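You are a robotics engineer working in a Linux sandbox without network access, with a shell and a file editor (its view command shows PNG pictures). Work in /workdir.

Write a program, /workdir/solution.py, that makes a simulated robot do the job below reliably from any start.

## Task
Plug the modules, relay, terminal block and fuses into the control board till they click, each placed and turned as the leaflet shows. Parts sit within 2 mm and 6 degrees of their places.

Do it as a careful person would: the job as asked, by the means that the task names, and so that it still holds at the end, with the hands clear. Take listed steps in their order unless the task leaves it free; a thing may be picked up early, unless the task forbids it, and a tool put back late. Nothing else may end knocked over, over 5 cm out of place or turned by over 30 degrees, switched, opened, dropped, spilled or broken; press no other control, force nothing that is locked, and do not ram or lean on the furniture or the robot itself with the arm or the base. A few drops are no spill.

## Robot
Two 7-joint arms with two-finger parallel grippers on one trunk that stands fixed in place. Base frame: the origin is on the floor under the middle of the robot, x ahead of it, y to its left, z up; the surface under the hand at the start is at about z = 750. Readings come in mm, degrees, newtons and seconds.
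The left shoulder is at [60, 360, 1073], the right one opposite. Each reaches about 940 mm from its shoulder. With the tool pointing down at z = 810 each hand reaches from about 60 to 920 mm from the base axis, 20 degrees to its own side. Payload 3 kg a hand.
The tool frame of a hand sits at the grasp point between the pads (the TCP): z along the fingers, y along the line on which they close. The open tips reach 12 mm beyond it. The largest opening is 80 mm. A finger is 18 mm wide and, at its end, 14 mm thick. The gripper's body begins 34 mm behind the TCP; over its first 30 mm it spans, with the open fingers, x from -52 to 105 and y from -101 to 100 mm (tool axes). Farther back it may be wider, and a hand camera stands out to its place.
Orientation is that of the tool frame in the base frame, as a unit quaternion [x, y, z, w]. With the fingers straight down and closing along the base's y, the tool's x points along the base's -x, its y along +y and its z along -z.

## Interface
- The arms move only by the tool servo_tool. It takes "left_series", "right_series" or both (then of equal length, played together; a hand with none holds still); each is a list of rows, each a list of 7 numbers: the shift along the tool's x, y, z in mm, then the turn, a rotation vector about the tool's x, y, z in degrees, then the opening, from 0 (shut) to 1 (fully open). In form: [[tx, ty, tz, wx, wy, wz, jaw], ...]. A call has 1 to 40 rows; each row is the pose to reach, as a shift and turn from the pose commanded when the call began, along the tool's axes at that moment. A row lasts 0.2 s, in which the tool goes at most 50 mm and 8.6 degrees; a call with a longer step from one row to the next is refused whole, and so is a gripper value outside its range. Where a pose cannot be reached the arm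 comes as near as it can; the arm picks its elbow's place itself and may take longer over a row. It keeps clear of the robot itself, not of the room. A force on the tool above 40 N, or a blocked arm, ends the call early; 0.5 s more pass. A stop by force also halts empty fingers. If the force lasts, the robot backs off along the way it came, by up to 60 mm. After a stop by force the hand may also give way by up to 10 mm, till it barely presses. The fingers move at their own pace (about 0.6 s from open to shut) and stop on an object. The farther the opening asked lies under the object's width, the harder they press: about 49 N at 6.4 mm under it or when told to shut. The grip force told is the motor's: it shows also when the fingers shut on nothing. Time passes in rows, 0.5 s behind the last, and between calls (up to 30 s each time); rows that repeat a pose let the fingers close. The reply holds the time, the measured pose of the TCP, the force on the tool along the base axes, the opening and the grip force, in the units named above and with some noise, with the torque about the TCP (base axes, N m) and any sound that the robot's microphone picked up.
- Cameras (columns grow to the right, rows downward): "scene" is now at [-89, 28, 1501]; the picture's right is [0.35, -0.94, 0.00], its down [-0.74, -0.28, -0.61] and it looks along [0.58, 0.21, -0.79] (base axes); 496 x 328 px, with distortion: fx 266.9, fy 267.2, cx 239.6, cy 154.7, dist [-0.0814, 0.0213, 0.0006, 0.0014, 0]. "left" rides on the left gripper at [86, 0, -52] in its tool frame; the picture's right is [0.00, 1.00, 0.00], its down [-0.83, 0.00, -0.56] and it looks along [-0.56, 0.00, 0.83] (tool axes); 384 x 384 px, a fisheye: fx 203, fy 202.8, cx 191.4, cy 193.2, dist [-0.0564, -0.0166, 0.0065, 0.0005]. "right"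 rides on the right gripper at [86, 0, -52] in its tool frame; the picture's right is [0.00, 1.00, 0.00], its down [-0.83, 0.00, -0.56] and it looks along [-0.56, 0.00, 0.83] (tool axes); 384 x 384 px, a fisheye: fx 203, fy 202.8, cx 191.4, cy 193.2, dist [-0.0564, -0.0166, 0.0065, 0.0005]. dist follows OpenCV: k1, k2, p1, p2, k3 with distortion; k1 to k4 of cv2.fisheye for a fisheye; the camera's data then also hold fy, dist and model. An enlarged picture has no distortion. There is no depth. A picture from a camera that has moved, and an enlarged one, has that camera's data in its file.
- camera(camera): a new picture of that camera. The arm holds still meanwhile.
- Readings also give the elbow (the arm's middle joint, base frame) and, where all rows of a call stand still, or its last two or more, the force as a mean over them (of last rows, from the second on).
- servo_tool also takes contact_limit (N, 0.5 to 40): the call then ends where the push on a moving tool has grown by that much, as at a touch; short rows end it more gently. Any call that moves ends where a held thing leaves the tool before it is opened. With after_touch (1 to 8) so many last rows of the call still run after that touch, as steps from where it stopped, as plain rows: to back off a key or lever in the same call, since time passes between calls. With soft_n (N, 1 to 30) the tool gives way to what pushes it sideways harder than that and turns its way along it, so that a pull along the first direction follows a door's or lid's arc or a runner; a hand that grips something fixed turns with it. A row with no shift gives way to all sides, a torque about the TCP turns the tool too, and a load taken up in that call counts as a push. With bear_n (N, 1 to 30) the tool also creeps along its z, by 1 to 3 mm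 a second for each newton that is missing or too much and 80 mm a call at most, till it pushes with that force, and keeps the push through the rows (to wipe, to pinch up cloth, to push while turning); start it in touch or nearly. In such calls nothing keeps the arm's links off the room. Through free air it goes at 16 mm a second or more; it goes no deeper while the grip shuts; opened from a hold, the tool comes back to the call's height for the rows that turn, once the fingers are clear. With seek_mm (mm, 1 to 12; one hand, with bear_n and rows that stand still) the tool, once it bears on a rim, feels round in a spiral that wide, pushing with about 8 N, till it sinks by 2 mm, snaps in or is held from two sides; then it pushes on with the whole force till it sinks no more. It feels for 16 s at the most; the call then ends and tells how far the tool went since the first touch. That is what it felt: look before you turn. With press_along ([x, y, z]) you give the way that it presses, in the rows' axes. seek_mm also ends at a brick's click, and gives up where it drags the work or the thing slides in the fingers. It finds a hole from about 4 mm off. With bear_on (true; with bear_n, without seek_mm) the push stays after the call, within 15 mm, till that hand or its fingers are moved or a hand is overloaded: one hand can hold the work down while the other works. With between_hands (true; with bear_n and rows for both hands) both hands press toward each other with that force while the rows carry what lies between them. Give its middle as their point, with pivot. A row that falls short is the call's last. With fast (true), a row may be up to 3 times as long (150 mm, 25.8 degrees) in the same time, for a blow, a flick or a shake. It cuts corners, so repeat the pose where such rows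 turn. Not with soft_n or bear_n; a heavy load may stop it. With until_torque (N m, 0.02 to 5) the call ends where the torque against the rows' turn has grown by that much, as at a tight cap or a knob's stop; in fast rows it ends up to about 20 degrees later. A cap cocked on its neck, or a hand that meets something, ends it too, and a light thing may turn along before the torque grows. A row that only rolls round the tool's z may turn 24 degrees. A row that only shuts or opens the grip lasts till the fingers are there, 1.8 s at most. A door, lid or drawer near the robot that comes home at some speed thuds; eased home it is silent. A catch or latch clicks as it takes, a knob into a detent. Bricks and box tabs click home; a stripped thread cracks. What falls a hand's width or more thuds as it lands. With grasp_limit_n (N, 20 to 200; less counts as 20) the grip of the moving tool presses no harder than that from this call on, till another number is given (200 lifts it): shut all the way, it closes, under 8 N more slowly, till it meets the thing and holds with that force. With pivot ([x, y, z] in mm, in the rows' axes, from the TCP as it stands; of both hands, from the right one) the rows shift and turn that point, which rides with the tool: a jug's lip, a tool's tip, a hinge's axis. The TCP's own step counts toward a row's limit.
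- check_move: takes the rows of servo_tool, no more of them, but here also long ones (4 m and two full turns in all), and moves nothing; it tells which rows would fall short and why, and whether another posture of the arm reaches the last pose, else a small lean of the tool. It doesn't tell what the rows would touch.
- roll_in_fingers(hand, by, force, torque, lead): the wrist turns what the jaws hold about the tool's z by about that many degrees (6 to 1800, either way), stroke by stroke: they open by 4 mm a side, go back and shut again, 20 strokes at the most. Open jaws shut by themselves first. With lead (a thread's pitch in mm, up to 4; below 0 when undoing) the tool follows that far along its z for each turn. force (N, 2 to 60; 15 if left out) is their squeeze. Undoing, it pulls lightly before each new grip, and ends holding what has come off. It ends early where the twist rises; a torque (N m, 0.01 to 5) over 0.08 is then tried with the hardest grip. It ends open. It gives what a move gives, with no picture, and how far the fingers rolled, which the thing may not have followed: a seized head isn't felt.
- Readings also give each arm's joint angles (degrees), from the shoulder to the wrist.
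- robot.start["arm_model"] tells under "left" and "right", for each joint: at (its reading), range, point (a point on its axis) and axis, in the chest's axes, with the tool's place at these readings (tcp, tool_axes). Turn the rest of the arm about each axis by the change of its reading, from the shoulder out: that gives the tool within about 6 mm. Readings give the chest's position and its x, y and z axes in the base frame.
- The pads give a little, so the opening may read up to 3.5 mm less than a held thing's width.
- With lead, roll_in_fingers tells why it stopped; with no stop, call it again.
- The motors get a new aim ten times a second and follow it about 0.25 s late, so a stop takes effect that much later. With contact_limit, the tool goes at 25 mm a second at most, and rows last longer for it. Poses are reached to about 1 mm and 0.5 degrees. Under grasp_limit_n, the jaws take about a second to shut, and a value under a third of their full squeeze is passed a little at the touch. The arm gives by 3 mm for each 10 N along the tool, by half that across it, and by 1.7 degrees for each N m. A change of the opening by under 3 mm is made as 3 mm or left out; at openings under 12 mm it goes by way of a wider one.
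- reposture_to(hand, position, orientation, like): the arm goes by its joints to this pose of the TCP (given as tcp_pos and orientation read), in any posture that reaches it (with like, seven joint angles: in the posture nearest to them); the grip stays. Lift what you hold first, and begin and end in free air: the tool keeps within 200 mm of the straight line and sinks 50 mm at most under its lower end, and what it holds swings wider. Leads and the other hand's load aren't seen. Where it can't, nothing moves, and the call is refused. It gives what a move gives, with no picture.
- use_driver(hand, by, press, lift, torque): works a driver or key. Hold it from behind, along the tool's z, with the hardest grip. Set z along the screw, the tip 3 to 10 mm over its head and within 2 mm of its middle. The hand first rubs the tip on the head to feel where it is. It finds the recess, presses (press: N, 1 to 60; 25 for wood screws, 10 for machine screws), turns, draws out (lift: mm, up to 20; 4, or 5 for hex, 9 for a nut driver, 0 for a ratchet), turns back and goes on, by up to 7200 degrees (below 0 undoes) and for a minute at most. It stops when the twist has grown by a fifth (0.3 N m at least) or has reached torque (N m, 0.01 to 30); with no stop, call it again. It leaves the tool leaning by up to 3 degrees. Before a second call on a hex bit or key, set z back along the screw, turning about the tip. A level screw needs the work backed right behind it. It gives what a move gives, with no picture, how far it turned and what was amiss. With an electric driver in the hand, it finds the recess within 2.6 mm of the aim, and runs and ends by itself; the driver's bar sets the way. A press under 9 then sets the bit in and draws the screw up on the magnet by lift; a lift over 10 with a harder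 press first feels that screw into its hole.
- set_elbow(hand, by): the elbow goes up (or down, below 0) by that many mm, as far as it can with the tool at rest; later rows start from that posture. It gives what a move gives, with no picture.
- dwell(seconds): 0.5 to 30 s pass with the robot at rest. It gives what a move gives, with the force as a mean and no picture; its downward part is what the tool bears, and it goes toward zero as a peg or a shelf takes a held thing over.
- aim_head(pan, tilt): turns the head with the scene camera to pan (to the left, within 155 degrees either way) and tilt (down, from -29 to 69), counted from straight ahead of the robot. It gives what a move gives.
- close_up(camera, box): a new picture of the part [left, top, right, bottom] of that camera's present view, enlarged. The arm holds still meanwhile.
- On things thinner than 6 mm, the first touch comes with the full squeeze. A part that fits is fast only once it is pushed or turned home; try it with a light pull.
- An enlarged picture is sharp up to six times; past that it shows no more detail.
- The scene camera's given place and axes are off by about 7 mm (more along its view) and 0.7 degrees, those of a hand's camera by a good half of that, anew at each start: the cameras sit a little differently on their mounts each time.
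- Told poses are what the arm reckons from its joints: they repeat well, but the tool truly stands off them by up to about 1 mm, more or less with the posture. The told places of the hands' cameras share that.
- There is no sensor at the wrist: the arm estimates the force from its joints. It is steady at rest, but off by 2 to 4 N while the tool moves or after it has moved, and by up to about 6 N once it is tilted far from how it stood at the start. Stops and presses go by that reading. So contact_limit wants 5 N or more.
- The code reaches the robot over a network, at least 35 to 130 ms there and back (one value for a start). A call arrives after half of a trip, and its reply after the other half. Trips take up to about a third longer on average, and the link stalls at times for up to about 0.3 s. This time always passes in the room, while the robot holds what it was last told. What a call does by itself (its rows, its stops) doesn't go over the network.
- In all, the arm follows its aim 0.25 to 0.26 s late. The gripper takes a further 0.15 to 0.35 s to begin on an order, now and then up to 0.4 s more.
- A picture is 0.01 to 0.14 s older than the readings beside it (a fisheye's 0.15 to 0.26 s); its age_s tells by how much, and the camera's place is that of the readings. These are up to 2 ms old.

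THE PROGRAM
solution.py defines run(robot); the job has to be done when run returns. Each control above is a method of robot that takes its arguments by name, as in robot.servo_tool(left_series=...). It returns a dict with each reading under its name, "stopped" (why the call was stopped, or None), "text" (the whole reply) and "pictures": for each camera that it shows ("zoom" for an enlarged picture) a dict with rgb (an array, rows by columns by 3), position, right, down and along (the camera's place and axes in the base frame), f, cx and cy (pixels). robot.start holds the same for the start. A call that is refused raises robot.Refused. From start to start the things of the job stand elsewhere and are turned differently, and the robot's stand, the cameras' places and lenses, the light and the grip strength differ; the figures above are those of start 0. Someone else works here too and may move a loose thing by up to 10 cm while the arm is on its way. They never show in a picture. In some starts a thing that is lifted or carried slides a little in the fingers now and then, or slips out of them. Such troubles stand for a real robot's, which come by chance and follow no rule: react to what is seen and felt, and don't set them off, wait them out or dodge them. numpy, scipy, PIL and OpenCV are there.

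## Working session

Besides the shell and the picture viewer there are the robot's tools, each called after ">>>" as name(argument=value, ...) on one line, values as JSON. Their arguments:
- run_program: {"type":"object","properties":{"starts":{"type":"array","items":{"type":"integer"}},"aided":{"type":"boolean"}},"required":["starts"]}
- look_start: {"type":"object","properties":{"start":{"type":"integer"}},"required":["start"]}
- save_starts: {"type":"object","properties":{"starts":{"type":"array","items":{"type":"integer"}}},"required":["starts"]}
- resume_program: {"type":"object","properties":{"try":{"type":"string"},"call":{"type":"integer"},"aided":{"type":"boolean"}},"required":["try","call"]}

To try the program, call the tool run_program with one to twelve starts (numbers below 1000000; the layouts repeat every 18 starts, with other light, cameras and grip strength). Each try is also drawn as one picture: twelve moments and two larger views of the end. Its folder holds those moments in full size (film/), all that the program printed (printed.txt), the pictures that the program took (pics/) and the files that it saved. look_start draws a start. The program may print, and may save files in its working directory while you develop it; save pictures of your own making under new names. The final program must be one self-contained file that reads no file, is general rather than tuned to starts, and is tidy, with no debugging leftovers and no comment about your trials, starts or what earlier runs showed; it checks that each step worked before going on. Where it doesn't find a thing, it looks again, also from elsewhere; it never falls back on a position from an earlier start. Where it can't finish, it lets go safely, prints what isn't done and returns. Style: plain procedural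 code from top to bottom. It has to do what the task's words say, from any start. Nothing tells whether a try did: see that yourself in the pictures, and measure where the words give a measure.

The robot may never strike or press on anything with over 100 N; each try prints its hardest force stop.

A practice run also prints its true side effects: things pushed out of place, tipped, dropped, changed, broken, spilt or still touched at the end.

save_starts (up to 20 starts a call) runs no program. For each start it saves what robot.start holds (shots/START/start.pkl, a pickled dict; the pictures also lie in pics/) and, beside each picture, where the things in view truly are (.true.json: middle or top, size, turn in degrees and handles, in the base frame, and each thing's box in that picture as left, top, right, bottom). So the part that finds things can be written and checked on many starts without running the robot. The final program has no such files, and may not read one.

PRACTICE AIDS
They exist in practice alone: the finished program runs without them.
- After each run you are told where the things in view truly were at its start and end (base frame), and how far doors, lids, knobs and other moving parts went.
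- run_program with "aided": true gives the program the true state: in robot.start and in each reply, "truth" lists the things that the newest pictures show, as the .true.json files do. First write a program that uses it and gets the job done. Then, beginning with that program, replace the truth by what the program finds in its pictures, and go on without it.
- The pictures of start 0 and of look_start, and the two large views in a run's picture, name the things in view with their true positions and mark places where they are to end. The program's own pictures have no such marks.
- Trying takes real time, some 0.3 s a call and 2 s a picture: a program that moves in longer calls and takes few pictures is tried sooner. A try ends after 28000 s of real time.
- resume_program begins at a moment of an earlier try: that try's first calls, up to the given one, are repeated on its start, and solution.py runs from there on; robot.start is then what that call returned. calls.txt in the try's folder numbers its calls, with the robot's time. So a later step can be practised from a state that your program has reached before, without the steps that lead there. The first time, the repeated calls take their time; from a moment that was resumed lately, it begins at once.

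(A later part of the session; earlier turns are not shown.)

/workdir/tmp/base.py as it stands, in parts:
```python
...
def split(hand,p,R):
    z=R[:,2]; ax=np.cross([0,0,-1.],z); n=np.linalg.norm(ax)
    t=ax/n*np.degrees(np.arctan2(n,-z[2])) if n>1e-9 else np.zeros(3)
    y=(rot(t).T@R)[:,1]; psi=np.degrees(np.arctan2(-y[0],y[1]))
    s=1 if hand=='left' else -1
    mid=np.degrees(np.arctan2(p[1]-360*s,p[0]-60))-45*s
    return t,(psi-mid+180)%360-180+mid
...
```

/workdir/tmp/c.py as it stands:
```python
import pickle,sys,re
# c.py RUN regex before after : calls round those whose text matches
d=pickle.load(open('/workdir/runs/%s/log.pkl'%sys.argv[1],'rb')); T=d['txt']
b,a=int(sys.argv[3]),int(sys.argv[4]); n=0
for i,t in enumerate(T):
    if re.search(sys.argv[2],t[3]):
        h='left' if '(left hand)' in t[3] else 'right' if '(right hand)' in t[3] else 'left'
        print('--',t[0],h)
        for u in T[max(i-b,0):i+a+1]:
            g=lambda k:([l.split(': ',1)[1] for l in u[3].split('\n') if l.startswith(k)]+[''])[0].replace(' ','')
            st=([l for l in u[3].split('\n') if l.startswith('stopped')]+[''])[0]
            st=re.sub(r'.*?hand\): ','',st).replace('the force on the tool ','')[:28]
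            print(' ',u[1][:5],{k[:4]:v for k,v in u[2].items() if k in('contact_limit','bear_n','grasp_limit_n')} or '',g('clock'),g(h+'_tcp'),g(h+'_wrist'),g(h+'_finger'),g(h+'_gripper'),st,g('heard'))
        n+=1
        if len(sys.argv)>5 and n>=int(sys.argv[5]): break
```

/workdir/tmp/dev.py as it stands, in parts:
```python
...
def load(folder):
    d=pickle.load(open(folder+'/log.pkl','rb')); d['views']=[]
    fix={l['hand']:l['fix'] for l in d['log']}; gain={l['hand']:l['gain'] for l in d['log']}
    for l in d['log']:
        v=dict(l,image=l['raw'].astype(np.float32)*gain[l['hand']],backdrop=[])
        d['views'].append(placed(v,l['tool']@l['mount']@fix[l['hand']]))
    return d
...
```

```bash
cd /workdir && cat src/70_work.py
```

```text
def say(*words):
    pass


def view_part(hand, part):
    """An enlarged view of the part, with the things round it marked as known."""
    near = [other for other in site['loose'] + site['plugged']
            if other is not part and np.linalg.norm(middle_of(other) - middle_of(part)) < 90]
    return dressed(look(hand, middle_of(part), part['model']['radius'] + 10), fixtures() + bodies(near))


def locate(hand, part):
    """Takes a close look at the part and sets its pose by that; tells whether it is there at all."""
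    model, view = part['model'], view_part(hand, part)
    found, _, mean = best_pose(model, middle_of(part), [view], [part['pose']])
    patches = [patch_of(view, *grid_round(view, middle_of(part), model['radius'] + 10, 150))]
    starts = [part['pose'], found]
    fits = [tracked(model, start, view) for start in starts + [twins(model, start)[2] for start in starts]]
    worth = [evidence(model, pose, patches)[1] + 3 * agreement(model, pose, view) for pose in fits]
    pose = fits[np.argmax(np.array(worth) + (0.05, 0, 0, 0))]
    say('locate', apart(pose, part['pose']), 'm%.1f a%.2f' % (mean, agreement(model, pose, view)), 'low %.1f tilt %.0f' % (heights(dict(part, pose=pose)).min() - site['mat'][2, 3], np.degrees(np.arccos(pose[2, 2]))))
    if mean > CREDIBLE:
        part.update(pose=pose, view=view)
    return mean > CREDIBLE


def reads_upright(part):
    """Whether the rating printed on a fuse, a thin 1 and then a fuller digit, runs along the part's x axis."""
    xs = np.linspace(-5, 5, 51)
    top = floor_grid(part['pose'] @ frame(shift=bounds(part['model'])[1] * EZ), xs, np.linspace(-1.4, 1.4, 9))
    white = sample(part['view'], project(part['view'], top)).min(2)
    ink = (white > (white.min() + white.max()) / 2).mean(0)
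    inked = xs[ink >= 0.2 * ink.max()]
    return ink @ (xs - (inked.min() + inked.max()) / 2) > 0


def holding(plan):
    """Whether the fingers stand as far apart as the plan's grip should make them."""
    width = gap(plan['hand'])
    return max(1.5, 0 if plan['use'] == 'move' else plan['width'] - 4) < width < plan['width'] + 2


def gripped(part, plan):
    """The part's pose in the frame of the tool, whose pads have squared and centred it."""
    planned = inverse(plan['at'])
    return nudged(planned, apart(inverse(tool(plan['hand'])) @ part['pose'], planned) * (1, 0, 1, 0, 1, 0))


def back_off(hand, mm):
    glide(hand, backed(tool(hand), mm))


def feel_to(hand, pose, creep=0):
    """Goes to the pose or to a touch, creeping over the last so many mm. It tries twice, as the felt force may jump
    in free air."""
    way = tool(hand)[:3, 3] - pose[:3, 3]
    if 0 < creep < np.linalg.norm(way) - 2:
        glide(hand, frame(shift=creep * unit(way)) @ pose, contact_limit=9)
    return any(glide(hand, pose, 1.6 if creep else 35, contact_limit=limit) for limit in (7, 8))


def clear_away(hand):
    """Parks the hand, first drawing it back if it is down among things."""
    for _ in range(3):
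        if park(hand):
            return True
        glide(hand, raised(backed(tool(hand), 25), 15), contact_limit=15)
    return False


def approach(part, planner, alone=True):
    """Brings a hand close to the part, looking and planning anew on the way; gives the plan, or None."""
    plan = planner(part)
    for _ in range(4):
        if plan is None:
            say('no plan')
            return None
        hand = plan['hand']
        say('plan', hand, plan['use'], lean_and_heading(hand, plan['pose']), round(plan.get('width', 0), 1), carry(inverse(site['mat']), middle_of(part)))
        if (alone and not clear_away(OTHER[hand])) or not travel(hand, plan['posture']):
            say('no way')
            site['spurned'] += [plan['pose']] * alone
            clear_away(hand)
            return None
        set_jaw(hand, plan['opening'])
        if not locate(hand, part):
            return None
        plan = planner(part, plan) or planner(part)
        if plan is None or plan['hand'] != hand or not close(backed(plan['pose'], HOVER), tool(hand), 20, 18):
            continue
        hands[hand]['jaw'] = plan['opening']
        feel_to(hand, backed(plan['pose'], NEAR))
        found = locate(hand, part)
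        plan = planner(part, plan) if found else None
        if plan is not None and close(backed(plan['pose'], NEAR), tool(hand), 10, 12):
            return plan
        back_off(hand, HOVER - NEAR)
        plan = planner(part) if found else None
    return None


def close_on(part, plan):
    """Slides the open fingers round the part, down to the floor if it is low, and shuts them. Draws back and tells
    so if they do not hold it."""
    hand, pose = plan['hand'], plan['pose']
    low = plan['use'] != 'plug' and tip_height(pose, plan['opening']) < heights(part).min() + 1
    if abs(hands[hand]['jaw'] - plan['opening']) > 1.5:
        set_jaw(hand, plan['opening'])
    glide(hand, backed(pose, 20), contact_limit=12)
    feel_to(hand, backed(pose, -2.5 * low), 7 * low)
    say('down', apart(tool(hand), pose), 'low' * bool(low), live['now']['stopped'] and 'stop')
    if close(tool(hand), pose, 4, 3):
        set_jaw(hand, 0, grasp_limit_n=GENTLE)
        say('gap', gap(hand), round(plan['width'], 1))
        if holding(plan):
            return True
        set_jaw(hand, plan['opening'])
    back_off(hand, 50)
    return False


def set_down(hand, part, held):
    """Lays the part, turned as its pose has it, on a free place of the mat and lets go; tells whether it got there."""
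    plan = plan_setting_down(hand, part, held) if gap(hand) > 1.5 else None
    if plan is not None and travel(hand, plan[0]):
        glide(hand, raised(plan[1], 14))
    if gap(hand) > 1.5:
        feel_to(hand, raised(tool(hand), site['mat'][2, 3] - 4 - heights(dict(part, pose=tool(hand) @ held)).min()), 9)
    carried = gap(hand) > 1.5
    if carried:
        site['loose'].append(dict(part, pose=tool(hand) @ held))
    say('set down' if carried else 'LOST', carry(inverse(site['mat']), tool(hand)[:3, 3]), gap(hand), plan is None and 'unplanned')
    set_jaw(hand, gap(hand) + 12)
    back_off(hand, 50)
    return carried


def is_fuse(part):
    return part['name'].endswith('fuse')


def squared(part, offered):
    """A fuse's pose as it is offered. Seen end on, it shows neither its pitch nor its place along its length, so these
    are taken from the giver's pads, allowing for the mismatch between the arms that the other parts have shown."""
    head, along = bounds(part['model'])[1] * EZ, offered[:3, 0] * np.sign(offered[:3, 0] @ part['pose'][:3, 0])
    twist = np.degrees(np.cross(part['pose'][:3, 0], along))
    if np.linalg.norm(twist) > 7 or not site['mismatches']:
        return part['pose']
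    pose = nudged(part['pose'] @ frame(shift=head), np.r_[0, 0, 0, twist])
    ray = unit(pose[:3, 3] - part['view']['pose'][:3, 3])
    miss = (carry(offered, head) + np.median(site['mismatches'], axis=0) - pose[:3, 3]) @ along
    say('squared', twist, round(miss, 1))
    return frame(shift=ray * np.clip(miss / (ray @ along), -4, 4)) @ pose @ frame(shift=-head)


def hand_over(part, held):
    """Passes the part from the right hand to the left; gives the left's plan and the part's pose in it, or None."""
    if not travel('right', plan_offering(part, held)):
        say('not offered')
        return None
    offered = tool('right') @ held
    grips, part = top_grips(part, standing()), dict(part, pose=offered)

    def planner(part, like=None):
        # The two arms' reckonings differ a little, so the giver is taken to stand where the part is seen.
        giver = frame(shift=np.clip(apart(part['pose'], offered)[:3], -3, 3)) @ tool('right')
        links = (*links_at('right', joints('right'))[:2], giver)
        leaned = dict(part, pose=nudged(part['pose'], np.r_[0, 0, 0, 4 * giver[:3, 1]]))
        return plan_taking(part, grips, links, like) or plan_taking(leaned, grips, links, like)

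    for _ in range(2):
        plan = approach(part, planner, alone=False) if gap('right') > 1.5 else None
        if plan is not None and close_on(part, plan):
            say('offered off', apart(part['pose'], offered))
            if is_fuse(part):
                part['pose'] = squared(part, offered)
            else:
                site['mismatches'].append(apart(part['pose'], offered)[:3])
            held = gripped(part, plan)
            set_jaw('right', gap('right') + 12)
            back_off('right', 60)
            clear_away('right')
            if is_fuse(part) and not reads_upright(part):
                turned = held @ frame((0, 0, 180))
                say('turned')
                held = held if plugging(seat_for(part), inverse(turned), plan['width'], standing()) is None else turned
            return plan, held
    clear_away('left')
    return None


def in_hand(part, held):
    """Where the left hand's camera shows the part to be between the pads, in which it may have slid, or None."""
    model = part['model']
    view = look('left', carry(tool('left') @ held, model['middle']), model['radius'] + 8)
    axes = np.kron(np.eye(2), view['tool'][:3, :3])
    doubt = axes @ np.diag([0.15, 0.5, 2, 3, 0.3, 1.5] if is_fuse(part) else [0.4, 0.5, 2, 2, 4, 1.5]) ** 2 @ axes.T
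    slides = [(0, 0), (0, 3), (0, -3)] + [(4, 0), (-4, 0)] * (not is_fuse(part))
    fits = [tracked(model, view['tool'] @ frame(shift=(x, 0, z)) @ held, view, doubt) for x, z in slides]
    agreed = np.array([agreement(model, pose, view) for pose in fits])
    best = np.argmax(agreed + 0.04 * (np.arange(len(fits)) == 0))
    say('held', apart(inverse(view['tool']) @ fits[best], held), 'a%.2f' % agreed[best], best)
    return inverse(view['tool']) @ fits[best] if agreed[best] > 0.25 else None


def pin_length(part):
    return -bounds(part['model'])[0][2]


def entered(part, pose, seat, slack=0):
    """Whether the part in that pose has its pins in the right holes. A fuse fits both ways round, and has no wrong
    holes beside the right ones."""
    fuse = is_fuse(part)
    off = apart(pose @ frame((0, 0, 180 * (fuse and pose[:3, 0] @ seat[:3, 0] < 0))), seat)
    return (np.linalg.norm(off[:2]) < (3 if fuse else 1.6) + slack and off[2] < pin_length(part) + 0.7 + slack
            and np.linalg.norm(off[3:]) < 7 + slack)


def seat_seen(part, pose, seat):
    """Where the left hand's camera shows the part's seat to be, past the part in that pose."""
    socket = inverse(site['board']) @ seat_for(part)
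    view = dressed(look('left', seat[:3, 3], 45), bodies(site['plugged']) + [(part['model'], pose)])
    board, agreed = fit_fixture(BOARD, seat @ inverse(socket), [view], 3)
    say('board', apart(board @ socket, seat), round(agreed, 2))
    return board @ socket if agreed > 0.6 else seat


def force():
    return np.array(live['now']['left_wrist_force'])


def shift_shut(shift):
    """Shifts the pose that the shut left hand aims at along the tool's axes; tells why it was stopped, if it was."""
    return act('servo_tool', left_series=[[*map(float, share * shift), 0, 0, 0, 0] for share in (0.5, 1, 1)])['stopped']


def push_down(aim, free, stroke):
    """Pushes down with the left hand, harder step by step, and ends with a firm stroke of so many mm unless a click
    comes first. The arm bends aside under the load, so each step steers it back over the aim; it leaves off if the
    tool strays all the same. free is the force that is read in free air."""
    start, gone, strays = tool('left'), np.zeros(3), []
    for _ in range(12):
        strays.append((tool('left')[:3, 3] - aim - 0.13 * (force() - free))[:2])
        if np.linalg.norm(strays[-1]) > max(2.5, np.linalg.norm(strays[0]) + 1):
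            say('STRAYED')
            break
        bend = np.clip((strays[-1] - strays[0] - gone[:2]) / max(-gone[2], 3), -0.4, 0.4)
        last = np.linalg.norm(force()) > 30
        shift = np.r_[-bend, -1] * (stroke if last else 2.6) - np.r_[strays[-1], 0]
        gone += shift
        stopped = shift_shut(shift @ start[:3, :3])
        say('press', force() - free, tool('left')[:3, 3] - aim, live['clicked'], stopped and 'stop')
        if stopped:
            return
        if last or live['clicked']:
            break
    shift_shut((tool('left')[:3, 3] - start[:3, 3] - gone) @ start[:3, :3])


def ease_in(part, goal):
    """Feels the held part's pins lightly into the mouths of their holes, and pushes it straight on toward the tool's
    goal pose if it has found the right ones."""
    free, deep = force(), pin_length(part) - 1
    feel_to('left', raised(goal, 2), 9)
    say('felt', apart(tool('left'), goal))
    sank = apart(tool('left'), goal)[2] < deep
    if not sank:
        reply = act('servo_tool', left_series=[[0.0] * 7] * 3, bear_n=9, seek_mm=2)
        sank = 'sank' in (reply['stopped'] or '') or apart(tool('left'), goal)[2] < deep
        say('sought', apart(tool('left'), goal), sank, live['now'].get('the left tool went since the first touch'))
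    off = carry(inverse(goal), tool('left')[:3, 3])
    if sank and not live['clicked'] and np.linalg.norm(off[:2]) < (3 if is_fuse(part) else 2.2):
        push_down(carry(goal, off * EX), free, 9)


def insert(part, held, plan):
    """Brings the held part over its socket, aims by eye and plugs it in. Gives the seat as seen from there once the
    part has clicked or stands too deep to fall over, or None."""
    seat, pins = seat_for(part), pin_length(part)
    if not travel('left', plugging(seat, inverse(held), plan['width'], widened(standing(), -1.2))):
        say('no way to socket')
        return None
    for offset in (0, 0, 1.2, -1.2):
        glide('left', raised(seat, pins + 12) @ inverse(held))
        set_jaw('left', 0, grasp_limit_n=FIRM)
        held = in_hand(part, held) if holding(plan) else None
        if held is None or plugging(seat, inverse(held), plan['width'], widened(standing(), -2)) is None:
            say('badly held')
            break
        seat = seat_seen(part, tool('left') @ held, seat)
        goal = seat @ inverse(held) @ frame(shift=offset * EX)
        for height in (5, 1.5):
            glide('left', raised(goal, pins + height))
        live['clicked'] = False
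        ease_in(part, goal)
        say('seek', apart(tool('left') @ held, seat), live['clicked'])
        pushed = None if live['clicked'] or not holding(plan) else in_hand(part, held)
        held = held if pushed is None else pushed
        deep = pushed is not None and apart(tool('left') @ held, seat)[2] < pins - 2.7
        if live['clicked'] or (deep and entered(part, tool('left') @ held, seat)):
            return seat
        glide('left', raised(tool('left'), 12))
    set_jaw('left', 0, grasp_limit_n=GENTLE)
    glide('left', raised(tool('left'), 30))
    return None


def press_home(part, seat, stroke):
    """Presses on the top of a part that stands in its socket with the shut fingertips. Tells whether it clicked, or
    lay so low that it was home already."""
    over, model = tool('left'), part['model']
    top = model['high'][np.abs(model['low'] + model['high'])[:, 0] < 20, 2].max()
    set_jaw('left', 0)
    live['clicked'], free = False, force()
    feel_to('left', posed(over[:3, :3].T, carry(seat, (2, 0, top + 11))), 9)
    low = carry(inverse(seat) @ tool('left'), 12 * EZ)[2] < top + 0.8
    say('touch', round(carry(inverse(seat) @ tool('left'), 12 * EZ)[2] - top, 1))
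    push_down(tool('left')[:3, 3], free, 0 if low else stroke)
    glide('left', over)
    return live['clicked'] or low


def make_fast(part, seat, home):
    """Looks whether the part under the left hand stands in its socket, presses it down unless it is known to be home,
    and notes it as plugged in; tells whether it is."""
    for stroke in (9, 12, 12, None):
        if not locate('left', part) or not entered(part, part['pose'], seat, 2.5 * home):
            break
        if home and apart(part['pose'], seat)[2] < 3:
            site['plugged'].append(dict(part, pose=seat_for(part)))
            site['loose'] = [other for other in site['loose'] if other is not part]
            return True
        home = stroke is not None and press_home(part, seat, stroke)
    say('NOT SEATED')
    return False


def plug_in(part, held, plan):
    """Plugs the held part in, lets go, and sees to it that it sits; tells whether the hand is rid of it."""
    seat = insert(part, held, plan)
    if seat is None:
        return False
    set_jaw('left', gap('left') + 8)
    glide('left', raised(tool('left'), 35))
    site['loose'].append(dict(part, pose=seat))
    make_fast(site['loose'][-1], seat, live['clicked'])
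    glide('left', raised(tool('left'), 25))
    return True


def lift(plan):
    """Lifts what the fingers have shut on. Lets go of it and tells so if it is fixed."""
    hand, start = plan['hand'], tool(plan['hand'])
    glide(hand, backed(start, 14), contact_limit=30)
    fixed = close(tool(hand), start, 6, 8) and gap(hand) > 1.5
    if fixed:
        say('FIXED')
        set_jaw(hand, gap(hand) + 6)
    glide(hand, backed(start, 50))
    return not fixed


def advance(part, planner):
    """Takes the part one stage on: into its socket if it is gripped for that, else to a better place. Tells whether
    its place is known afterwards."""
    plan = approach(part, planner)
    if plan is None:
        return False
    if plan['use'] == 'plug' and entered(part, part['pose'], seat_for(part), 3):
        if make_fast(part, seat_seen(part, part['pose'], seat_for(part)), False):
            back_off('left', 35)
            return True
    held = gripped(part, plan) if close_on(part, plan) else None
    if held is None or not lift(plan):
        site['spurned'].append(plan['pose'])
        return False
    site.update(loose=[other for other in site['loose'] if other is not part], spurned=[])
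    taken = hand_over(part, held) if plan['use'] == 'give' and holding(plan) else None
    if taken:
        plan, held = taken
    if plan['use'] == 'plug':
        part = dict(part, pose=seat_for(part))
    return (plan['use'] == 'plug' and holding(plan) and plug_in(part, held, plan)) or set_down(plan['hand'], part, held)


def drag(part):
    """Draws a part that cannot be gripped where it lies into the open, under the shut fingertips. It has to
    be looked for again afterwards, so this tells that its place is not known."""
    plan = approach(part, plan_drag)
    if plan is not None:
        hand = plan['hand']
        feel_to(hand, backed(plan['pose'], -5), 9)
        say('drag', apart(tool(hand), plan['pose']), plan['shift'])
        drawn = [frame(shift=share * plan['shift']) @ tool(hand) for share in np.linspace(0, 1, 12)]
        act('servo_tool', **{hand + '_series': rows_for(hand, drawn)}, bear_n=5)
        say('dragged', apart(tool(hand), plan['pose']), live['now']['stopped'])
        back_off(hand, 60)
    site['spurned'] = []
    return False


def move_on(part):
    """Brings a part out of a tight place, by gripping or else by dragging; tells whether its place is known then."""
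    return advance(part, plan_move) if plan_move(part) else drag(part)


def work_on(name):
    """Does the next thing toward plugging in a part of that name; tells whether all places are still known."""
    parts = [part for part in site['loose'] if part['name'] == name]
    parts.sort(key=lambda part: np.linalg.norm(middle_of(part) - hands['right']['shoulder']))
    if not parts:
        say('not seen')
        return False
    for part in parts:
        if plan_pick(part):
            return advance(part, plan_pick)
    for other in site['loose']:
        if other is not parts[0] and np.linalg.norm(middle_of(other) - middle_of(parts[0])) < 50 and plan_move(other):
            say('neighbour', other['name'])
            return advance(other, plan_move)
    return drag(parts[0])
```

```bash
cd /workdir && cat src/43_space.py src/45_calib.py src/50_room.py
```

```text
REACH = 800


def solids(pose, low, high, margin):
    """Boxes in a pose's frame, as rows of middle, axes, half sizes and the margin to keep round them."""
    low, high = np.atleast_2d(np.array(low, float), np.array(high, float))
    return np.c_[carry(pose, (low + high) / 2), np.tile(pose[:3, :3].T.ravel(), (len(low), 1)), (high - low) / 2,
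                 np.broadcast_to(margin, len(low))]


def rod(a, b, radius):
    run = unit(b - a)
    across = unit(np.cross(run, (0.3, 0.5, 0.8)))
    return np.r_[(a + b) / 2, run, across, np.cross(run, across), np.linalg.norm(b - a) / 2, 0, 0, radius]


def clearance(ours, theirs):
    """The least gap between two sets of solids, by separating axes, up to 30 mm; below 0 where they meet."""
    sizes = [np.linalg.norm(rows[:, 12:15], axis=1) + rows[:, 15] for rows in (ours, theirs)]
    i, j = np.nonzero(np.linalg.norm(ours[:, None, :3] - theirs[:, :3], axis=2) < sizes[0][:, None] + sizes[1] + 30)
    a, b = ours[i], theirs[j]
    own, other, offset = a[:, 3:12].reshape(-1, 3, 3), b[:, 3:12].reshape(-1, 3, 3), (b - a)[:, None, :3]
    lines = unit(np.hstack([own, other, np.cross(own[:, :, None], other[:, None]).reshape(-1, 9, 3), offset]) + 1e-9)
    spans = np.hstack([own * a[:, 12:15, None], other * b[:, 12:15, None]])
    gaps = np.abs((lines * offset).sum(2)) - np.abs(lines @ spans.transpose(0, 2, 1)).sum(2)
    return (gaps.max(1) - a[:, 15] - b[:, 15]).min(initial=30)


def hand_solids(pose, opening):
    low, high = hand_boxes(opening)
    wrist = [((20, -14, -100), (80, 14, -62)), ((78, -20, -88), (110, 20, -44)), ((-95, -32, -155), (50, 32, -100))]
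    return np.vstack([solids(pose, low, high, np.where(high[:, 2] > -34, 0, 3)),
                      solids(pose, *np.array(wrist).transpose(1, 0, 2), 3)])


def arm_solids(hand, points, axes, pose):
    """The arm's links from the shoulder to the flange as rounded rods."""
    shoulder, elbow, wrist, down = points[0], points[3], points[5], pose[:3, 2]
    upper, flange = 0.2 * shoulder + 0.8 * points[2], pose[:3, 3] - 207 * down
    fore, bulge = wrist + 280 * hands[hand]['side'] * axes[4], -82 * hands[hand]['side'] * axes[5]
    return np.array([rod(shoulder, upper, 62), rod(upper, elbow, 62), rod(elbow - 60 * axes[3], elbow + 60 * axes[3], 64),
                     rod(elbow, fore, 62), rod(fore, (fore + wrist) / 2, 60), rod(wrist, wrist + bulge, 56),
                     rod((2 * fore + wrist) / 3 + bulge / 2, wrist + bulge, 50), rod(wrist, flange, 52),
                     rod(flange - 45 * down, flange + 75 * down, 50)])


def limb(hand, angles):
    """The whole arm with its hand and whatever the fingers may hold."""
    links = links_at(hand, angles)
    return np.vstack([arm_solids(hand, *links), hand_solids(links[2], gap(hand)),
                      solids(links[2], (-23, -10, 0), (23, 10, 26), 0)])


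def widened(rows, margin):
    return rows + margin * np.eye(16)[15]


def standing(but=None):
    """The table, the wall on its left, the clutter on its right, the leaning leaflet and the things on the mat."""
    back, left, _, right = site['borders']
    things = [(part['model'], part['pose']) for part in site['loose'] + site['plugged'] if part is not but]
    return np.vstack([solids(site['mat'], (-900, -900, -200), (900, 900, 0), 0.3),
                      solids(left, (-1500, 35, -800), (1500, 400, 1500), 6),
                      solids(right, (-900, 130, 0), (900, 900, 185), 0),
                      solids(back @ frame((-26, 0, 0)), (-900, 0, -100), (900, 400, 900), 7)]
                     + [solids(pose, model['low'] - (2, 2, 0), model['high'] + (2, 2, 0), 0.3) for model, pose in fixtures()]
                     + [solids(pose, *bounds(model), 1) for model, pose in things])


def fixtures():
    return [(BOARD, site['board'])] + [(HOLDER, pose) for pose in site['holders']]


def joints(hand):
    return np.array(live['now'][hand + '_joint angles'])


def posture_through(hand, poses, opening, room):
    """A posture for the first of the poses from which the hand can go through the others clear of the room."""
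    far = max(np.linalg.norm(pose[:3, 3] - 200 * pose[:3, 2] - hands[hand]['shoulder']) for pose in poses) > REACH
    if far or any(clearance(hand_solids(pose, opening), room) < 0 for pose in poses[::-1]):
        return None
    best = (10, None)
    for swivel in (0, -20, 20, -40, 40):
        ends = [posture_for(hand, pose, swivel) for pose in (poses[0], poses[-1])]
        if ends[0] is None or ends[1] is None:
            continue
        spare = min(clearance(arm_solids(hand, *links_at(hand, angles)), room) for angles in ends)
        best = max(best, (spare, ends[0]), key=lambda item: item[0])
        if spare > 25:
            break
    return best[1]


def swing_fits(hand, start, end):
    """Whether the tool keeps near its straight line, and above the floor that the robot sets for such a swing."""
    places = np.array([links_at(hand, angles)[2][:3, 3] for angles in np.linspace(start, end, 9)])
    stray = np.linalg.norm(places - np.linspace(places[0], places[-1], 9), axis=1).max()
    return stray < 190 and places[:, 2].min() > places[[0, -1], 2].min() - 42


def way_clear(hand, stops, room):
    """Whether the arm keeps clear of the room through these postures; near their ends it may be as close as there."""
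    legs = list(zip(stops, stops[1:]))
    if any(stop is None for stop in stops) or not all(swing_fits(hand, *leg) for leg in legs):
        return False
    ends = [(links_at(hand, stop)[2][:3, 3], clearance(limb(hand, stop), room) - 1) for stop in (stops[0], stops[-1])]
    for start, end in legs:
        for angles in np.linspace(start, end, int(np.abs(end - start).max() / 3) + 3):
            place = links_at(hand, angles)[2][:3, 3]
            least = min(9, *(spare + np.linalg.norm(place - there) / 15 for there, spare in ends))
            if clearance(limb(hand, angles), room) < least:
                return False
    return True


def eased(hand, angles, toward):
    """The posture with the tool drawn a little way toward a point in the open."""
    pose = links_at(hand, angles)[2]
    way = toward - pose[:3, 3]
    return posture_for(hand, nudged(pose, np.r_[way * min(1, 110 / (np.linalg.norm(way) + 1)), 0, 0, 0]), angles[2])


def wide_routes(hand, start, goal):
    """Stops between two postures for a few long swings, by way of the open air."""
    yield []
    middle = open_air(hand)
    out, hub, into = eased(hand, start, middle), posture_for(hand, downward(0, middle), 0), eased(hand, goal, middle)
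    yield from ([into], [out], [out, into], [hub], [out, hub], [hub, into], [out, hub, into])


def low_routes(hand, start, goal):
    """Stops a short way apart between two postures, on or a little above the tool's straight line."""
    ends = [links_at(hand, angles)[2] for angles in (start, goal)]
    for rise, forth, stride in itertools.product((0, 15, 30, 55, 90), (0, 40), (150, 90)):
        poses = between(hand, *ends, stride)[:-1]
        swivels = np.linspace(start[2], goal[2], len(poses) + 2)[1:-1]
        inward = [forth * unit((open_air(hand) - pose[:3, 3]) * (1, 1, 0)) + rise * EZ for pose in poses]
        yield [posture_for(hand, frame(shift=way) @ pose, swivel) for way, pose, swivel in zip(inward, poses, swivels)]


def travel(hand, goal):
    """Takes the arm to a posture by a way that is clear of everything known, and a low one if it carries a part;
    tells whether it got there."""
    room = np.vstack([standing(), widened(limb(OTHER[hand], joints(OTHER[hand])), 10)])
    kinds = (low_routes, wide_routes) if hands[hand]['jaw'] == 0 and gap(hand) > 1.5 else (wide_routes, low_routes)
    for kind in kinds if goal is not None else []:
        start = joints(hand)
        for route in kind(hand, start, goal):
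            if way_clear(hand, [start, *route, goal], room):
                if all(swing_to(hand, stop) for stop in [*route, goal]):
                    return True
                if not (live['now']['stopped'] or '').startswith('refused'):
                    return False
                if np.abs(joints(hand) - start).max() > 3:
                    break
    return False


def open_air(hand):
    """A point with room all round, over that hand's side of the mat."""
    point = carry(site['mat'], (0 if hand == 'left' else 230, -90, 230))
    return np.r_[np.clip(point[0], 420, 520), point[1:]]


def go_to(hand, pose):
    there = np.linalg.norm(apart(pose, tool(hand))) < 5
    return there or travel(hand, posture_through(hand, [pose], gap(hand), standing()))


def park(hand):
    """Takes the hand out of the other one's way."""
    aside = carry(site['mat'], (-120, 0, 480) if hand == 'left' else (580, 0, 360))
    parked = go_to(hand, downward(0, (400, *aside[1:])))
    if parked:
        hands[hand]['parked'] = joints(hand)
    return parked

FINGER_LINES = [((8.8, 9.41, -4.3), (8.8, 9.41, 7)), ((8.8, 14.27, -4.3), (8.8, 14.27, 7)),
                ((7.7, 8.12, -5.32), (-7.7, 8.12, -5.32)), ((-8.8, 8.66, -6.32), (-10.2, 14.6, -17.32)),
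                ((8.8, 16.28, -6.32), (10.2, 23.0, -18.32)), ((8.8, 8.66, -6.32), (10.2, 14.6, -17.32)),
                ((7.8, 10.5, 10.93), (7.8, 12.5, 10.93)), ((7.8, 2, 10.93), (7.8, 9, 10.93)),
                ((-8.8, 2, -5.32), (-8.8, 7.5, -5.32)), ((8.8, 1.5, -5.32), (8.8, 7.5, -5.32))]


def finger_model(opening):
    """The lines of both fingers that the hand's own camera sees, in the tool frame."""
    ends = np.concatenate([(np.array(FINGER_LINES) + [0, opening / 2, 0]) * [1, side, 1] for side in (-1, 1)])
    points = np.concatenate([np.linspace(a, b, 14) for a, b in ends])
    runs = np.repeat(unit(ends[:, 1] - ends[:, 0]), 14, axis=0)
    return dict(points=points, runs=runs, faces=np.tile([EX, -EX + 0.1 * EY + 0.1 * EZ], (len(points), 1, 1)),
                owner=np.zeros(len(points), int), low=np.zeros((1, 3)), high=np.zeros((1, 3)),
                stuff=np.array([BACKGROUND]))


def contrast_at(model, pose, view, shifts, blur):
    """For each shift of the pose, the mean contrast across the model's edges."""
    edges = seen_edges(model, pose, view)
    grey = cv2.GaussianBlur(np.log(view['image'].sum(2) + 30), (0, 0), blur)
    slopes = dict(view, image=np.dstack([cv2.Sobel(grey, -1, 1, 0), cv2.Sobel(grey, -1, 0, 1)]) * blur)
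    pixels = project(view, carry(pose, model['points'][edges['pick']]) + shifts[:, None])
    across = np.abs((sample(slopes, pixels) * edges['normal']).sum(-1))
    return (np.sqrt(across) * inside(view, pixels)).mean(1)


def fit_fingers(views, opening):
    """Where the views show the fingers to be, and the share of their edges that agree."""
    model, pose = finger_model(opening), views[0]['tool']
    ahead = unit(pose[:3, 3] - views[0]['pose'][:3, 3])
    axes = np.array([pose[:3, 1], np.cross(ahead, pose[:3, 1]), ahead])
    for spans, blur in (((8, 12, 14), 4.0), ((1.5, 1.5, 3), 1.5)):
        shifts = np.array(list(itertools.product(*(np.linspace(-span, span, 25) for span in spans)))) @ axes
        score = sum(contrast_at(model, pose, view, shifts, blur) for view in views)
        pose = nudged(pose, np.r_[shifts[score.argmax()], 0, 0, 0])
    doubt = np.diag([5.0] * 3 + [0.5] * 3) ** 2
    return align(model, pose, views, (0.8, 0.6, 0.5, 0.3, 0.25), sharp=True, doubt=doubt)[:2]


def calibrate(hand):
    """Finds how the camera truly sits on the hand from its own fingers; tells whether that worked."""
    views = [dict(look(hand, carry(tool(hand), (0, side * (gap(hand) / 2 + 10), -4)), 26), screens=[]) for side in (-1, 1)]
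    seen, agreed = fit_fingers(views, gap(hand))
    if agreed > 0.6:
        hands[hand]['fix'] = inverse(hands[hand]['mount']) @ inverse(seen) @ views[0]['pose']
    return agreed > 0.6
TABLE = 752


def mat_gain(colours):
    """The gains that give the mat, which most of these colours show, its proper colour."""
    proper, gain = np.array(COLOURS['mat'][:3]), np.ones(3)
    for tolerance in (0.08, 0.05, 0.03):
        balanced = colours * gain + 1
        like = np.linalg.norm(balanced / balanced.sum(1, keepdims=True) - proper / proper.sum(), axis=1) < tolerance
        if like.sum() > 50:
            gain = proper / np.median(colours[like], axis=0)
    return gain.astype(np.float32)


def floor_grid(pose, xs, ys):
    """The points of a grid in the pose's x-y plane, rows along y and columns along x."""
    return carry(pose, np.dstack([*np.meshgrid(xs, ys), np.zeros((len(ys), len(xs)))]))


def flat_search(model, view, height, middle, span, mesh, headings):
    """The level pose at that height, within span of the middle, where the view best shows the model on the mat."""
    ticks, size = np.arange(-span, span + 1, mesh), int(model['radius'] / mesh) + 4
    places = floor_grid(frame(shift=(*middle[:2], height)), ticks, ticks)
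    pixels = project(view, places)
    costs = misfit(sample(view, pixels)[:, :, None], np.arange(len(STUFF))).astype(np.float32)
    costs[~inside(view, pixels)] = 1.5
    own = floor_grid(np.eye(4), *[np.arange(-size, size + 1) * mesh] * 2)
    best = (np.inf, None)
    for heading in headings:
        local = carry(frame((0, 0, -heading)), own)
        over = ((local[:, :, None, :2] > model['low'][:, :2]) & (local[:, :, None, :2] < model['high'][:, :2])).all(-1)
        drawn = np.where(over.any(-1), model['stuff'][np.where(over, model['high'][:, 2], -99).argmax(-1)], BACKGROUND)
        near = (np.abs(local - model['middle'])[..., :2] < model['high'][:, :2].max(0) + 16).all(-1)
        masks = {k: ((drawn == k) & near).astype(np.float32) for k in set(drawn.flat)}
        cost = sum(cv2.matchTemplate(costs[..., k].copy(), mask / np.sqrt(mask.sum()), cv2.TM_CCORR)
                   for k, mask in masks.items()) / sum(np.sqrt(mask.sum()) for mask in masks.values())
        row, column = np.unravel_index(cost.argmin(), cost.shape)
        if cost.min() < best[0]:
            best = (cost.min(), frame((0, 0, heading), places[row + size, column + size]))
    return best[1], best[0]


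def mat_border(view, middle, heading, along, reach):
    """The straight border of the mat that lies that way from the middle: a pose on it with its y axis outward."""
    steps, best = np.arange(*reach, 2.0), (-1, None)
    for angle in range(heading - 26, heading + 27, 1):
        pose = middle @ frame((0, 0, angle))
        on_mat = mat_likeness(view, floor_grid(pose, np.arange(*along, 4.0), steps)).mean(1)
        drop = np.convolve(on_mat, [-1] * 4 + [1] * 4, 'valid') / 4
        if drop.max() > best[0]:
            best = (drop.max(), pose @ frame(shift=(0, steps[drop.argmax() + 4] - 1, 0)))
    return best[1], best[0]


def mat_likeness(view, places):
    colours = sample(view, project(view, places))
    return np.clip((colours[..., 2] - colours[..., 0]) / (colours.sum(-1) + 20) / 0.12, 0, 1)


def balance(view, middle):
    """White-balances the view on the mat round that point and gives the gains used."""
    ticks = np.arange(-200, 200, 4.0)
    gain = mat_gain(sample(view, project(view, floor_grid(frame(shift=middle), ticks, ticks))).reshape(-1, 3))
    view['image'] *= gain
    return gain


def measure_site(view, board):
    """Notes the board and the mat's borders: back (the leaflet's foot), left, front and right."""
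    mat = frame((0, 0, turn_of(board)[2]), board[:3, 3] - BOARD_HEIGHT * EZ)
    sides = ((0, (-200, 200), (66, 220)), (90, (-170, 60), (150, 350)), (180, (-200, 200), (100, 300)),
             (270, (-60, 170), (150, 350)))
    site.update(board=board, mat=mat, borders=[mat_border(view, mat, *side)[0] for side in sides])


def find_board():
    """Finds the board roughly from high above, moving aside if it is not in sight; tells whether that worked."""
    start = tool('left')
    for shift in ((0, 0, 0), (120, -80, 0), (60, -200, 0)):
        if any(shift):
            glide('left', frame(shift=shift) @ start, contact_limit=15)
        view = glance('left')
        ahead = np.r_[tool('left')[:2, 3] + (280, -130), TABLE]
        hands['left']['gain'] *= balance(view, ahead)
        board, cost = flat_search(BOARD, view, TABLE + BOARD_HEIGHT, ahead, 400, 4, range(0, 360, 5))
        say('board cost', round(cost, 2))
        if cost < 1.7:
            measure_site(view, board)
            return True
    return False
```

```bash
cd /workdir && cat src/55_survey.py; python3 tmp/c.py 027_start25 'set down \[82.7' 16 14 | cut -c1-250
```

```text
CREDIBLE = 0.5
STATIONS = [(-70, -45, 180), (120, -45, 180), (60, 10, 200, 90), (-20, 10, 200, -90), (-130, 20, 170), (60, 30, 170)]


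def station(x, y, z, heading=0, lean=0):
    """A pose for looking down from that place over the mat, but not too near the robot."""
    point = carry(site['mat'], (x, y, z))
    return downward(heading, (max(point[0], 400), *point[1:]), (0, lean, 0))


def bodies(parts):
    return [(part['model'], part['pose']) for part in parts]


def middle_of(part):
    return carry(part['pose'], part['model']['middle'])


def seat_of(step):
    return site['board'] @ frame(shift=(*STEPS[step][1:], SOCKET_TOP))


def seat_for(part):
    """The pose in which the part is to end: in the first empty socket for its kind."""
    return seat_of([name for name, _, _ in STEPS].index(part['name'], len(site['plugged'])))


def fit_fixture(model, pose, views, mm):
    """Where the views show the board or the holder, known to within mm, and the share of its edges that agree."""
    doubt = np.diag([mm, mm, mm / 2, 0.5, 0.5, mm / 2]) ** 2
    rough = align(model, pose, views, [reach for reach in (8, 6, 5, 4, 3, 2, 1.5) if reach <= mm], doubt=doubt)[0]
    return align(model, rough, views, (1.5, 1, 0.7), True, doubt, pose)[:2]


def board_seen():
    """Where the left hand's camera sees the board from here, or None."""
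    view = dressed(look('left', site['board'][:3, 3], 110), bodies(site['plugged']))
    pose, agreed = fit_fixture(BOARD, site['board'], [view], 10)
    return pose if agreed > 0.5 else None


def moved(view, shift):
    return dict(placed(view, shift @ view['pose']), screens=[(shift @ pose, *box) for pose, *box in view['screens']])


def find_holder(view):
    heading, middle = int(turn_of(site['mat'])[2]), carry(site['mat'], (120, 0, 0))
    pose, cost = flat_search(HOLDER, view, middle[2] + 5, middle, 280, 3, range(heading - 45, heading + 45, 3))
    pose = fit_fixture(HOLDER, nudged(pose, -5 * np.eye(6)[2]), [view], 5)[0]
    site['holders'] = [frame((0, 0, turn_of(pose)[2]), (*pose[:2, 3], middle[2]))] if cost < 1.5 else []


def spots_in(view):
    """The places on the table where the view shows a part's colour, each with its strength and stuff."""
    places = floor_grid(site['mat'] @ frame(shift=(0, 0, 8)), np.arange(-280, 340, 2.0), np.arange(-220, 200, 2.0))
    patch = patch_of(dict(view, backdrop=fixtures() + bodies(site['plugged'])), places, 2.0)
    back, _, front, _ = (carry(inverse(border), places)[..., 1] for border in site['borders'])
    usable = (patch['screened'].reshape(back.shape) > 1000) & (back < -4) & (front < 16)
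    least = np.where((np.abs(carry(inverse(site['mat']), places)[..., :2]) < (90, 70)).all(-1), 1.0, 0.5)
    spots = []
    for stuff in {model['stuff'][0] for model in MODELS.values()}:
        strength = cv2.GaussianBlur(np.maximum(patch['gain'][:, stuff].reshape(back.shape), 0) * usable, (0, 0), 2)
        peaks = (strength > least) & (strength == cv2.dilate(strength, np.ones((11, 11))))
        spots += [dict(power=power, point=at, stuff=stuff, views=[]) for power, at in zip(strength[peaks], places[peaks])]
    return spots


def overlapping(a, b):
    """Whether the two are sightings of one thing."""
    local = [carry(inverse(one['pose']), middle_of(other)) for one, other in ((a, b), (b, a))]
    return any(((point > part['model']['low'].min(0) - 2) & (point < part['model']['high'].max(0) + 2)).all()
               for point, part in zip(local, (a, b)))


def parts_at(spots):
    """The parts that the spots' views show, the clearest first, and no more of a kind than are left to plug in."""
    wanted, fits, parts = [name for name, _, _ in STEPS[len(site['plugged']):]], [], []
    for spot, name in itertools.product(spots, set(wanted)):
        model = MODELS[name]
        if spot['views'] and model['stuff'][0] == spot['stuff']:
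            known = [part['pose'] for part in site['loose'] if part['name'] == name] + [seat_for(dict(name=name))]
            known = [pose for pose in known if np.linalg.norm(pose[:3, 3] - spot['point']) < 35]
            pose, total, mean = best_pose(model, spot['point'], spot['views'], known)
            fits.append(dict(name=name, model=model, pose=pose, total=total, mean=mean))
    for part in sorted(fits, key=lambda part: -part['total']):
        if part['mean'] > CREDIBLE and part['name'] in wanted and not any(overlapping(part, other) for other in parts):
            wanted.remove(part['name'])
            parts.append(part)
    return parts


def survey(stations):
    """Looks over the mat from the stations, and notes the holder and the loose parts."""
    wholes, spots = [], []
    for pose in stations:
        if go_to('left', pose):
            wholes.append(glance('left'))
    if wholes:
        find_holder(wholes[:2][-1])
    for spot in sorted((spot for view in wholes for spot in spots_in(view)), key=lambda spot: -spot['power']):
        if all(spot['stuff'] != other['stuff'] or np.linalg.norm(spot['point'] - other['point']) > 14 for other in spots):
            spots.append(spot)
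    for pose in stations[::-1]:
        board = board_seen() if go_to('left', pose) else None
        for spot in spots if board is not None else []:
            view = moved(look('left', spot['point'], 42 if spot['stuff'] == STUFF['navy'] else 30), site['board'] @ inverse(board))
            way = unit(spot['point'] - view['pose'][:3, 3])
            if inside(view, project(view, spot['point']), 25) and np.isinf(screen_distance(view, way[None])[0]):
                spot['views'].append(dressed(view, fixtures() + bodies(site['plugged'])))
    site['loose'] = parts_at(spots)


def find_parts():
    """Surveys the mat, from more and more places while any part is missing."""
    clear_away('right')
    for count in (2, 4, 6):
        survey([station(*place) for place in STATIONS[:count]])
        say('survey', count, [part['name'][:2] for part in site['loose']])
        if len(site['loose']) + len(site['plugged']) == len(STEPS):
            break


def get_bearings():
    """Calibrates both hands' cameras and measures the board and the mat; tells whether that worked."""
    park('right')
    if not any(go_to('left', station(x, -60, 150, 0, 25)) and calibrate('left') for x in (0, -50, 50)):
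        return False
    for x in (0, 60, -60):
        board = board_seen() if go_to('left', station(x, -20, 180)) else None
        if board is not None:
            measure_site(glance('left'), frame((0, 0, turn_of(board)[2]), board[:3, 3]))
            break
    else:
        return False
    park('left')
    for place in ((190, -100, 130, 0, 25), (190, -70, 130, 180, -25), (230, -120, 130, 0, 25), (150, -80, 160, 180, -25)):
        if go_to('right', station(*place)):
            hands['right']['gain'] *= balance(glance('right'), carry(site['mat'], (60, -60, 0)))
            if calibrate('right'):
                return park('right')
    return False
```

```bash
cd /workdir && cat tmp/c.py; cat tmp/t_say.py tmp/t_log.py; cat tmp/v1.py; ls runs/027_start25; python3 tmp/c.py 027_start25 'set down.*82.7' 16 14 | cut -c1-250
```

```text
import pickle,sys,re
# c.py RUN regex before after : calls round those whose text matches
d=pickle.load(open('/workdir/runs/%s/log.pkl'%sys.argv[1],'rb')); T=d['txt']
b,a=int(sys.argv[3]),int(sys.argv[4]); n=0
for i,t in enumerate(T):
    if re.search(sys.argv[2],t[3]):
        h='left' if '(left hand)' in t[3] else 'right' if '(right hand)' in t[3] else 'left'
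        print('--',t[0],h)
        for u in T[max(i-b,0):i+a+1]:
            g=lambda k:([l.split(': ',1)[1] for l in u[3].split('\n') if l.startswith(k)]+[''])[0].replace(' ','')
            st=([l for l in u[3].split('\n') if l.startswith('stopped')]+[''])[0]
            st=re.sub(r'.*?hand\): ','',st).replace('the force on the tool ','')[:28]
            print(' ',u[1][:5],{k[:4]:v for k,v in u[2].items() if k in('contact_limit','bear_n','grasp_limit_n')} or '',g('clock'),g(h+'_tcp'),g(h+'_wrist'),g(h+'_finger'),g(h+'_gripper'),st,g('heard'))
        n+=1
        if len(sys.argv)>5 and n>=int(sys.argv[5]): break
SAID=[]
def say(*words):
    SAID.append(' '.join(np.array2string(w,precision=1,suppress_small=True,separator=',').replace(' ','') if isinstance(w,np.ndarray) else str(w) for w in words))
_run=run
def run(robot):
    live['tag']='first'; t=time.process_time()
    try: _run(robot)
    finally:
        open('said.txt','w').write('\n'.join(SAID)+'\n'); save()
    print('plugged',len(site['plugged']),'cpu',round(time.process_time()-t))
import pickle, time
LOG, TXT = [], []
_view_of, _act = view_of, act
def view_of(hand, picture):
    v = _view_of(hand, picture)
    if picture is not hands[hand]['lens'] or not LOG:
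        LOG.append(dict({k: v[k] for k in ('f', 'centre', 'tool', 'screens', 'dist') if k in v}, hand=hand, tag=live.get('tag'), raw=picture['rgb'], gain=hands[hand]['gain'],
                        mount=hands[hand]['mount'], fix=hands[hand]['fix'], gap=gap(hand), clock=live['now']['clock']))
    return v
def act(control, **kw):
    r = _act(control, **kw); TXT.append((live.get('tag'), control, {k: v for k, v in kw.items() if 'series' not in k}, r['text'])); return r
def save(**extra):
    keep = {k: ([{a: b for a, b in p.items() if a != 'model'} for p in v] if k in ('loose', 'plugged') else v) for k, v in site.items()}
    pickle.dump(dict(log=LOG, txt=TXT, site=keep, **extra), open('log.pkl', 'wb'))
np.set_printoptions(precision=2, suppress=True, linewidth=170)
exec(open('/workdir/tmp/dev.py').read())
# v1.py RUN step  -> list ; v1.py RUN i j k ... -> montage
V=pickle.load(open(sys.argv[1]+'/log.pkl','rb'))['log']
if len(sys.argv)==3:
    print(' '.join('%d%s%.0f'%(i,v['hand'][0],v['gap']) for i,v in enumerate(V) if (v['tag'] or '').startswith(sys.argv[2]) and 'dist' not in v)[:900])
else:
    ims=[]
    for i in map(int,sys.argv[2:]):
        im=draw(None,None,dict(image=V[i]['raw']*V[i]['gain']),1); im=cv2.resize(im,(384,384)); cv2.putText(im,str(i),(5,20),0,.6,(0,255,255)); ims.append(im)
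    mont(ims,'/workdir/tmp/a.png',4)
calls.txt
film
film.png
log.pkl
pics
printed.txt
said.txt
solution.py
```

```bash
cd /workdir && python3 - <<'E'
import pickle,re
d=pickle.load(open('runs/027_start25/log.pkl','rb')); T=d['txt']
for i,u in enumerate(T):
    g=lambda k:([l.split(': ',1)[1] for l in u[3].split('\n') if l.startswith(k)]+[''])[0].replace(' ','')
    try: c=float(g('clock'))
    except: continue
    if 400<c<445 or 150<c<175:
        h='left'
        st=([l for l in u[3].split('\n') if l.startswith('stopped')]+[''])[0]
        st=re.sub(r'.*?hand\): ','',st).replace('the force on the tool ','')[:28]
        print(i,u[1][:5],{k[:4]:v for k,v in u[2].items() if k in('contact_limit','bear_n','grasp_limit_n','hand')} or '',g('clock'),g(h+'_tcp'),g(h+'_wrist'),g(h+'_finger'),g(h+'_gripper'),st,g('heard'))
print([(i,v['hand'][0],round(v['clock']),round(v['gap'])) for i,v in enumerate(d['log']) if 395<v['clock']<470 or 130<v['clock']<185])
E
```

```text
57 servo {'gras': 20} 151.2 [464.3,419.9,764.7] [1.0,1.2,0.5] 20.0 20.1  
58 servo {'cont': 30} 152.5 [464.2,420.1,777.9] [0.3,1.3,-1.0] 20.0 19.8  
59 servo  153.7 [464.3,419.9,815.4] [0.1,2.3,-1.7] 20.0 20.4  
60 repos {'hand': 'left'} 154.9 [460.6,310.0,812.1] [0.1,0.5,-0.3] 20.0 20.0  
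61 repos {'hand': 'left'} 156.2 [455.8,200.4,809.3] [-0.6,1.2,-0.3] 20.0 19.7  
62 servo  157.2 [456.0,201.2,778.3] [-0.3,1.0,-0.2] 20.0 20.1  
63 servo {'cont': 9} 158.3 [456.0,201.2,769.7] [-0.5,0.6,0.0] 20.0 20.3  
64 servo {'cont': 7} 160.0 [455.7,201.4,764.6] [-1.3,1.0,0.5] 20.0 20.2 changed by as much as was as 
65 servo {'cont': 8} 161.2 [455.7,201.4,764.6] [-1.9,1.0,0.5] 20.0 19.7 changed by as much as was as 
66 servo  162.8 [456.0,200.4,764.2] [-1.8,0.4,-0.1] 32.0 0.1  
67 servo  163.9 [455.9,200.9,814.3] [0.3,0.6,0.0] 32.0 0.2  
68 repos {'hand': 'left'} 166.3 [399.9,401.2,1231.8] [1.4,0.2,0.1] 32.0 0.1  
69 repos {'hand': 'right'} 169.3 [399.7,400.9,1231.4] [0.6,1.4,1.0] 32.0 0.0  
70 servo  171.1 [399.9,400.8,1231.3] [0.7,1.3,1.1] 32.0 0.1  
174 servo  400.2 [660.5,431.6,838.5] [-0.4,0.7,1.4] 32.2 0.0  
175 servo {'cont': 7} 405.0 [659.1,442.3,795.6] [0.2,1.3,1.4] 32.2 0.1  
176 servo {'cont': 12} 408.2 [659.0,443.7,790.4] [-0.3,0.9,1.3] 32.2 0.1  
177 servo {'cont': 9} 409.6 [658.2,447.8,775.4] [-1.4,0.2,0.9] 32.2 0.1  
178 servo {'cont': 7} 411.0 [657.9,448.7,771.7] [-1.1,0.5,1.5] 32.2 0.0 changed by as much as was as 
179 servo {'cont': 8} 412.4 [658.2,448.4,771.6] [-3.5,0.7,7.4] 32.0 0.1  
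180 servo {'gras': 20} 414.3 [658.6,448.2,770.5] [-2.6,0.0,6.0] 21.2 15.9  
181 servo {'cont': 30} 415.6 [658.9,445.2,781.5] [-0.5,0.8,-0.9] 21.2 15.9  
182 servo  416.8 [659.3,435.0,819.4] [-0.8,1.1,0.4] 21.2 16.6  
183 repos {'hand': 'left'} 418.7 [591.0,355.5,832.8] [-0.2,0.6,-2.6] 19.8 17.4  
184 repos {'hand': 'left'} 419.8 [522.4,276.0,832.0] [-1.1,0.6,0.4] 19.8 17.0  
185 repos {'hand': 'left'} 420.8 [453.8,196.8,815.3] [-0.3,2.1,-0.9] 19.6 16.5  
186 servo  421.8 [454.5,197.8,785.8] [-1.1,1.2,-0.6] 19.6 16.6  
187 servo {'cont': 9} 422.9 [454.6,197.2,775.6] [-1.1,1.3,-0.4] 19.6 17.0  
188 servo {'cont': 7} 424.9 [454.2,197.9,770.3] [-2.4,0.5,2.3] 19.3 19.2 changed by as much as was as 
189 servo {'cont': 8} 426.4 [454.3,197.8,770.3] [-1.5,0.9,-0.5] 19.1 18.1 changed by as much as was as 
190 servo  427.9 [454.4,197.4,771.6] [-1.1,0.9,3.6] 30.8 0.0  
191 servo  429.1 [455.8,184.9,818.5] [-0.5,0.5,-0.3] 31.1 0.1  
192 repos {'hand': 'left'} 431.4 [400.3,400.9,1231.1] [0.7,1.7,0.0] 31.1 0.0  
193 repos {'hand': 'right'} 437.1 [400.0,400.5,1231.2] [0.2,1.4,0.4] 31.1 0.1  
194 servo  438.2 [400.1,400.5,1231.2] [0.4,1.4,0.3] 31.1 0.1  
[(47, 'l', 137, 30), (48, 'l', 142, 30), (49, 'r', 171, 31), (50, 'l', 177, 32), (51, 'l', 180, 32), (52, 'l', 180, 32), (53, 'l', 180, 32), (54, 'l', 180, 32), (55, 'l', 180, 32), (56, 'l', 180, 32), (57, 'l', 180, 32), (58, 'l', 180, 32), (59, 'l', 180, 32), (60, 'l', 180, 32), (61, 'l', 180, 32), (62, 'l', 180, 32), (63, 'l', 180, 32), (64, 'l', 183, 32), (65, 'l', 183, 32), (66, 'l', 183, 32), (67, 'l', 183, 32), (68, 'l', 183, 32), (69, 'l', 183, 32), (70, 'l', 183, 32), (71, 'l', 183, 32), (72, 'l', 183, 32), (73, 'l', 183, 32), (74, 'l', 183, 32), (75, 'l', 183, 32), (92, 'l', 400, 32), (93, 'l', 405, 32), (94, 'r', 438, 32), (95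, 'l', 447, 31), (96, 'l', 450, 31), (97, 'l', 450, 31), (98, 'l', 450, 31), (99, 'l', 450, 31), (100, 'l', 450, 31), (101, 'l', 450, 31), (102, 'l', 450, 31), (103, 'l', 450, 31), (104, 'l', 450, 31), (105, 'l', 453, 31), (106, 'l', 453, 31), (107, 'l', 453, 31), (108, 'l', 453, 31), (109, 'l', 453, 31), (110, 'l', 453, 31), (111, 'l', 453, 31), (112, 'l', 453, 31), (113, 'l', 453, 31), (114, 'l', 468, 31)]
```

```bash
cd /workdir && python3 tmp/v1.py runs/027_start25 92 93 94 95 96 114 48 49
```

```text
(no output)
```

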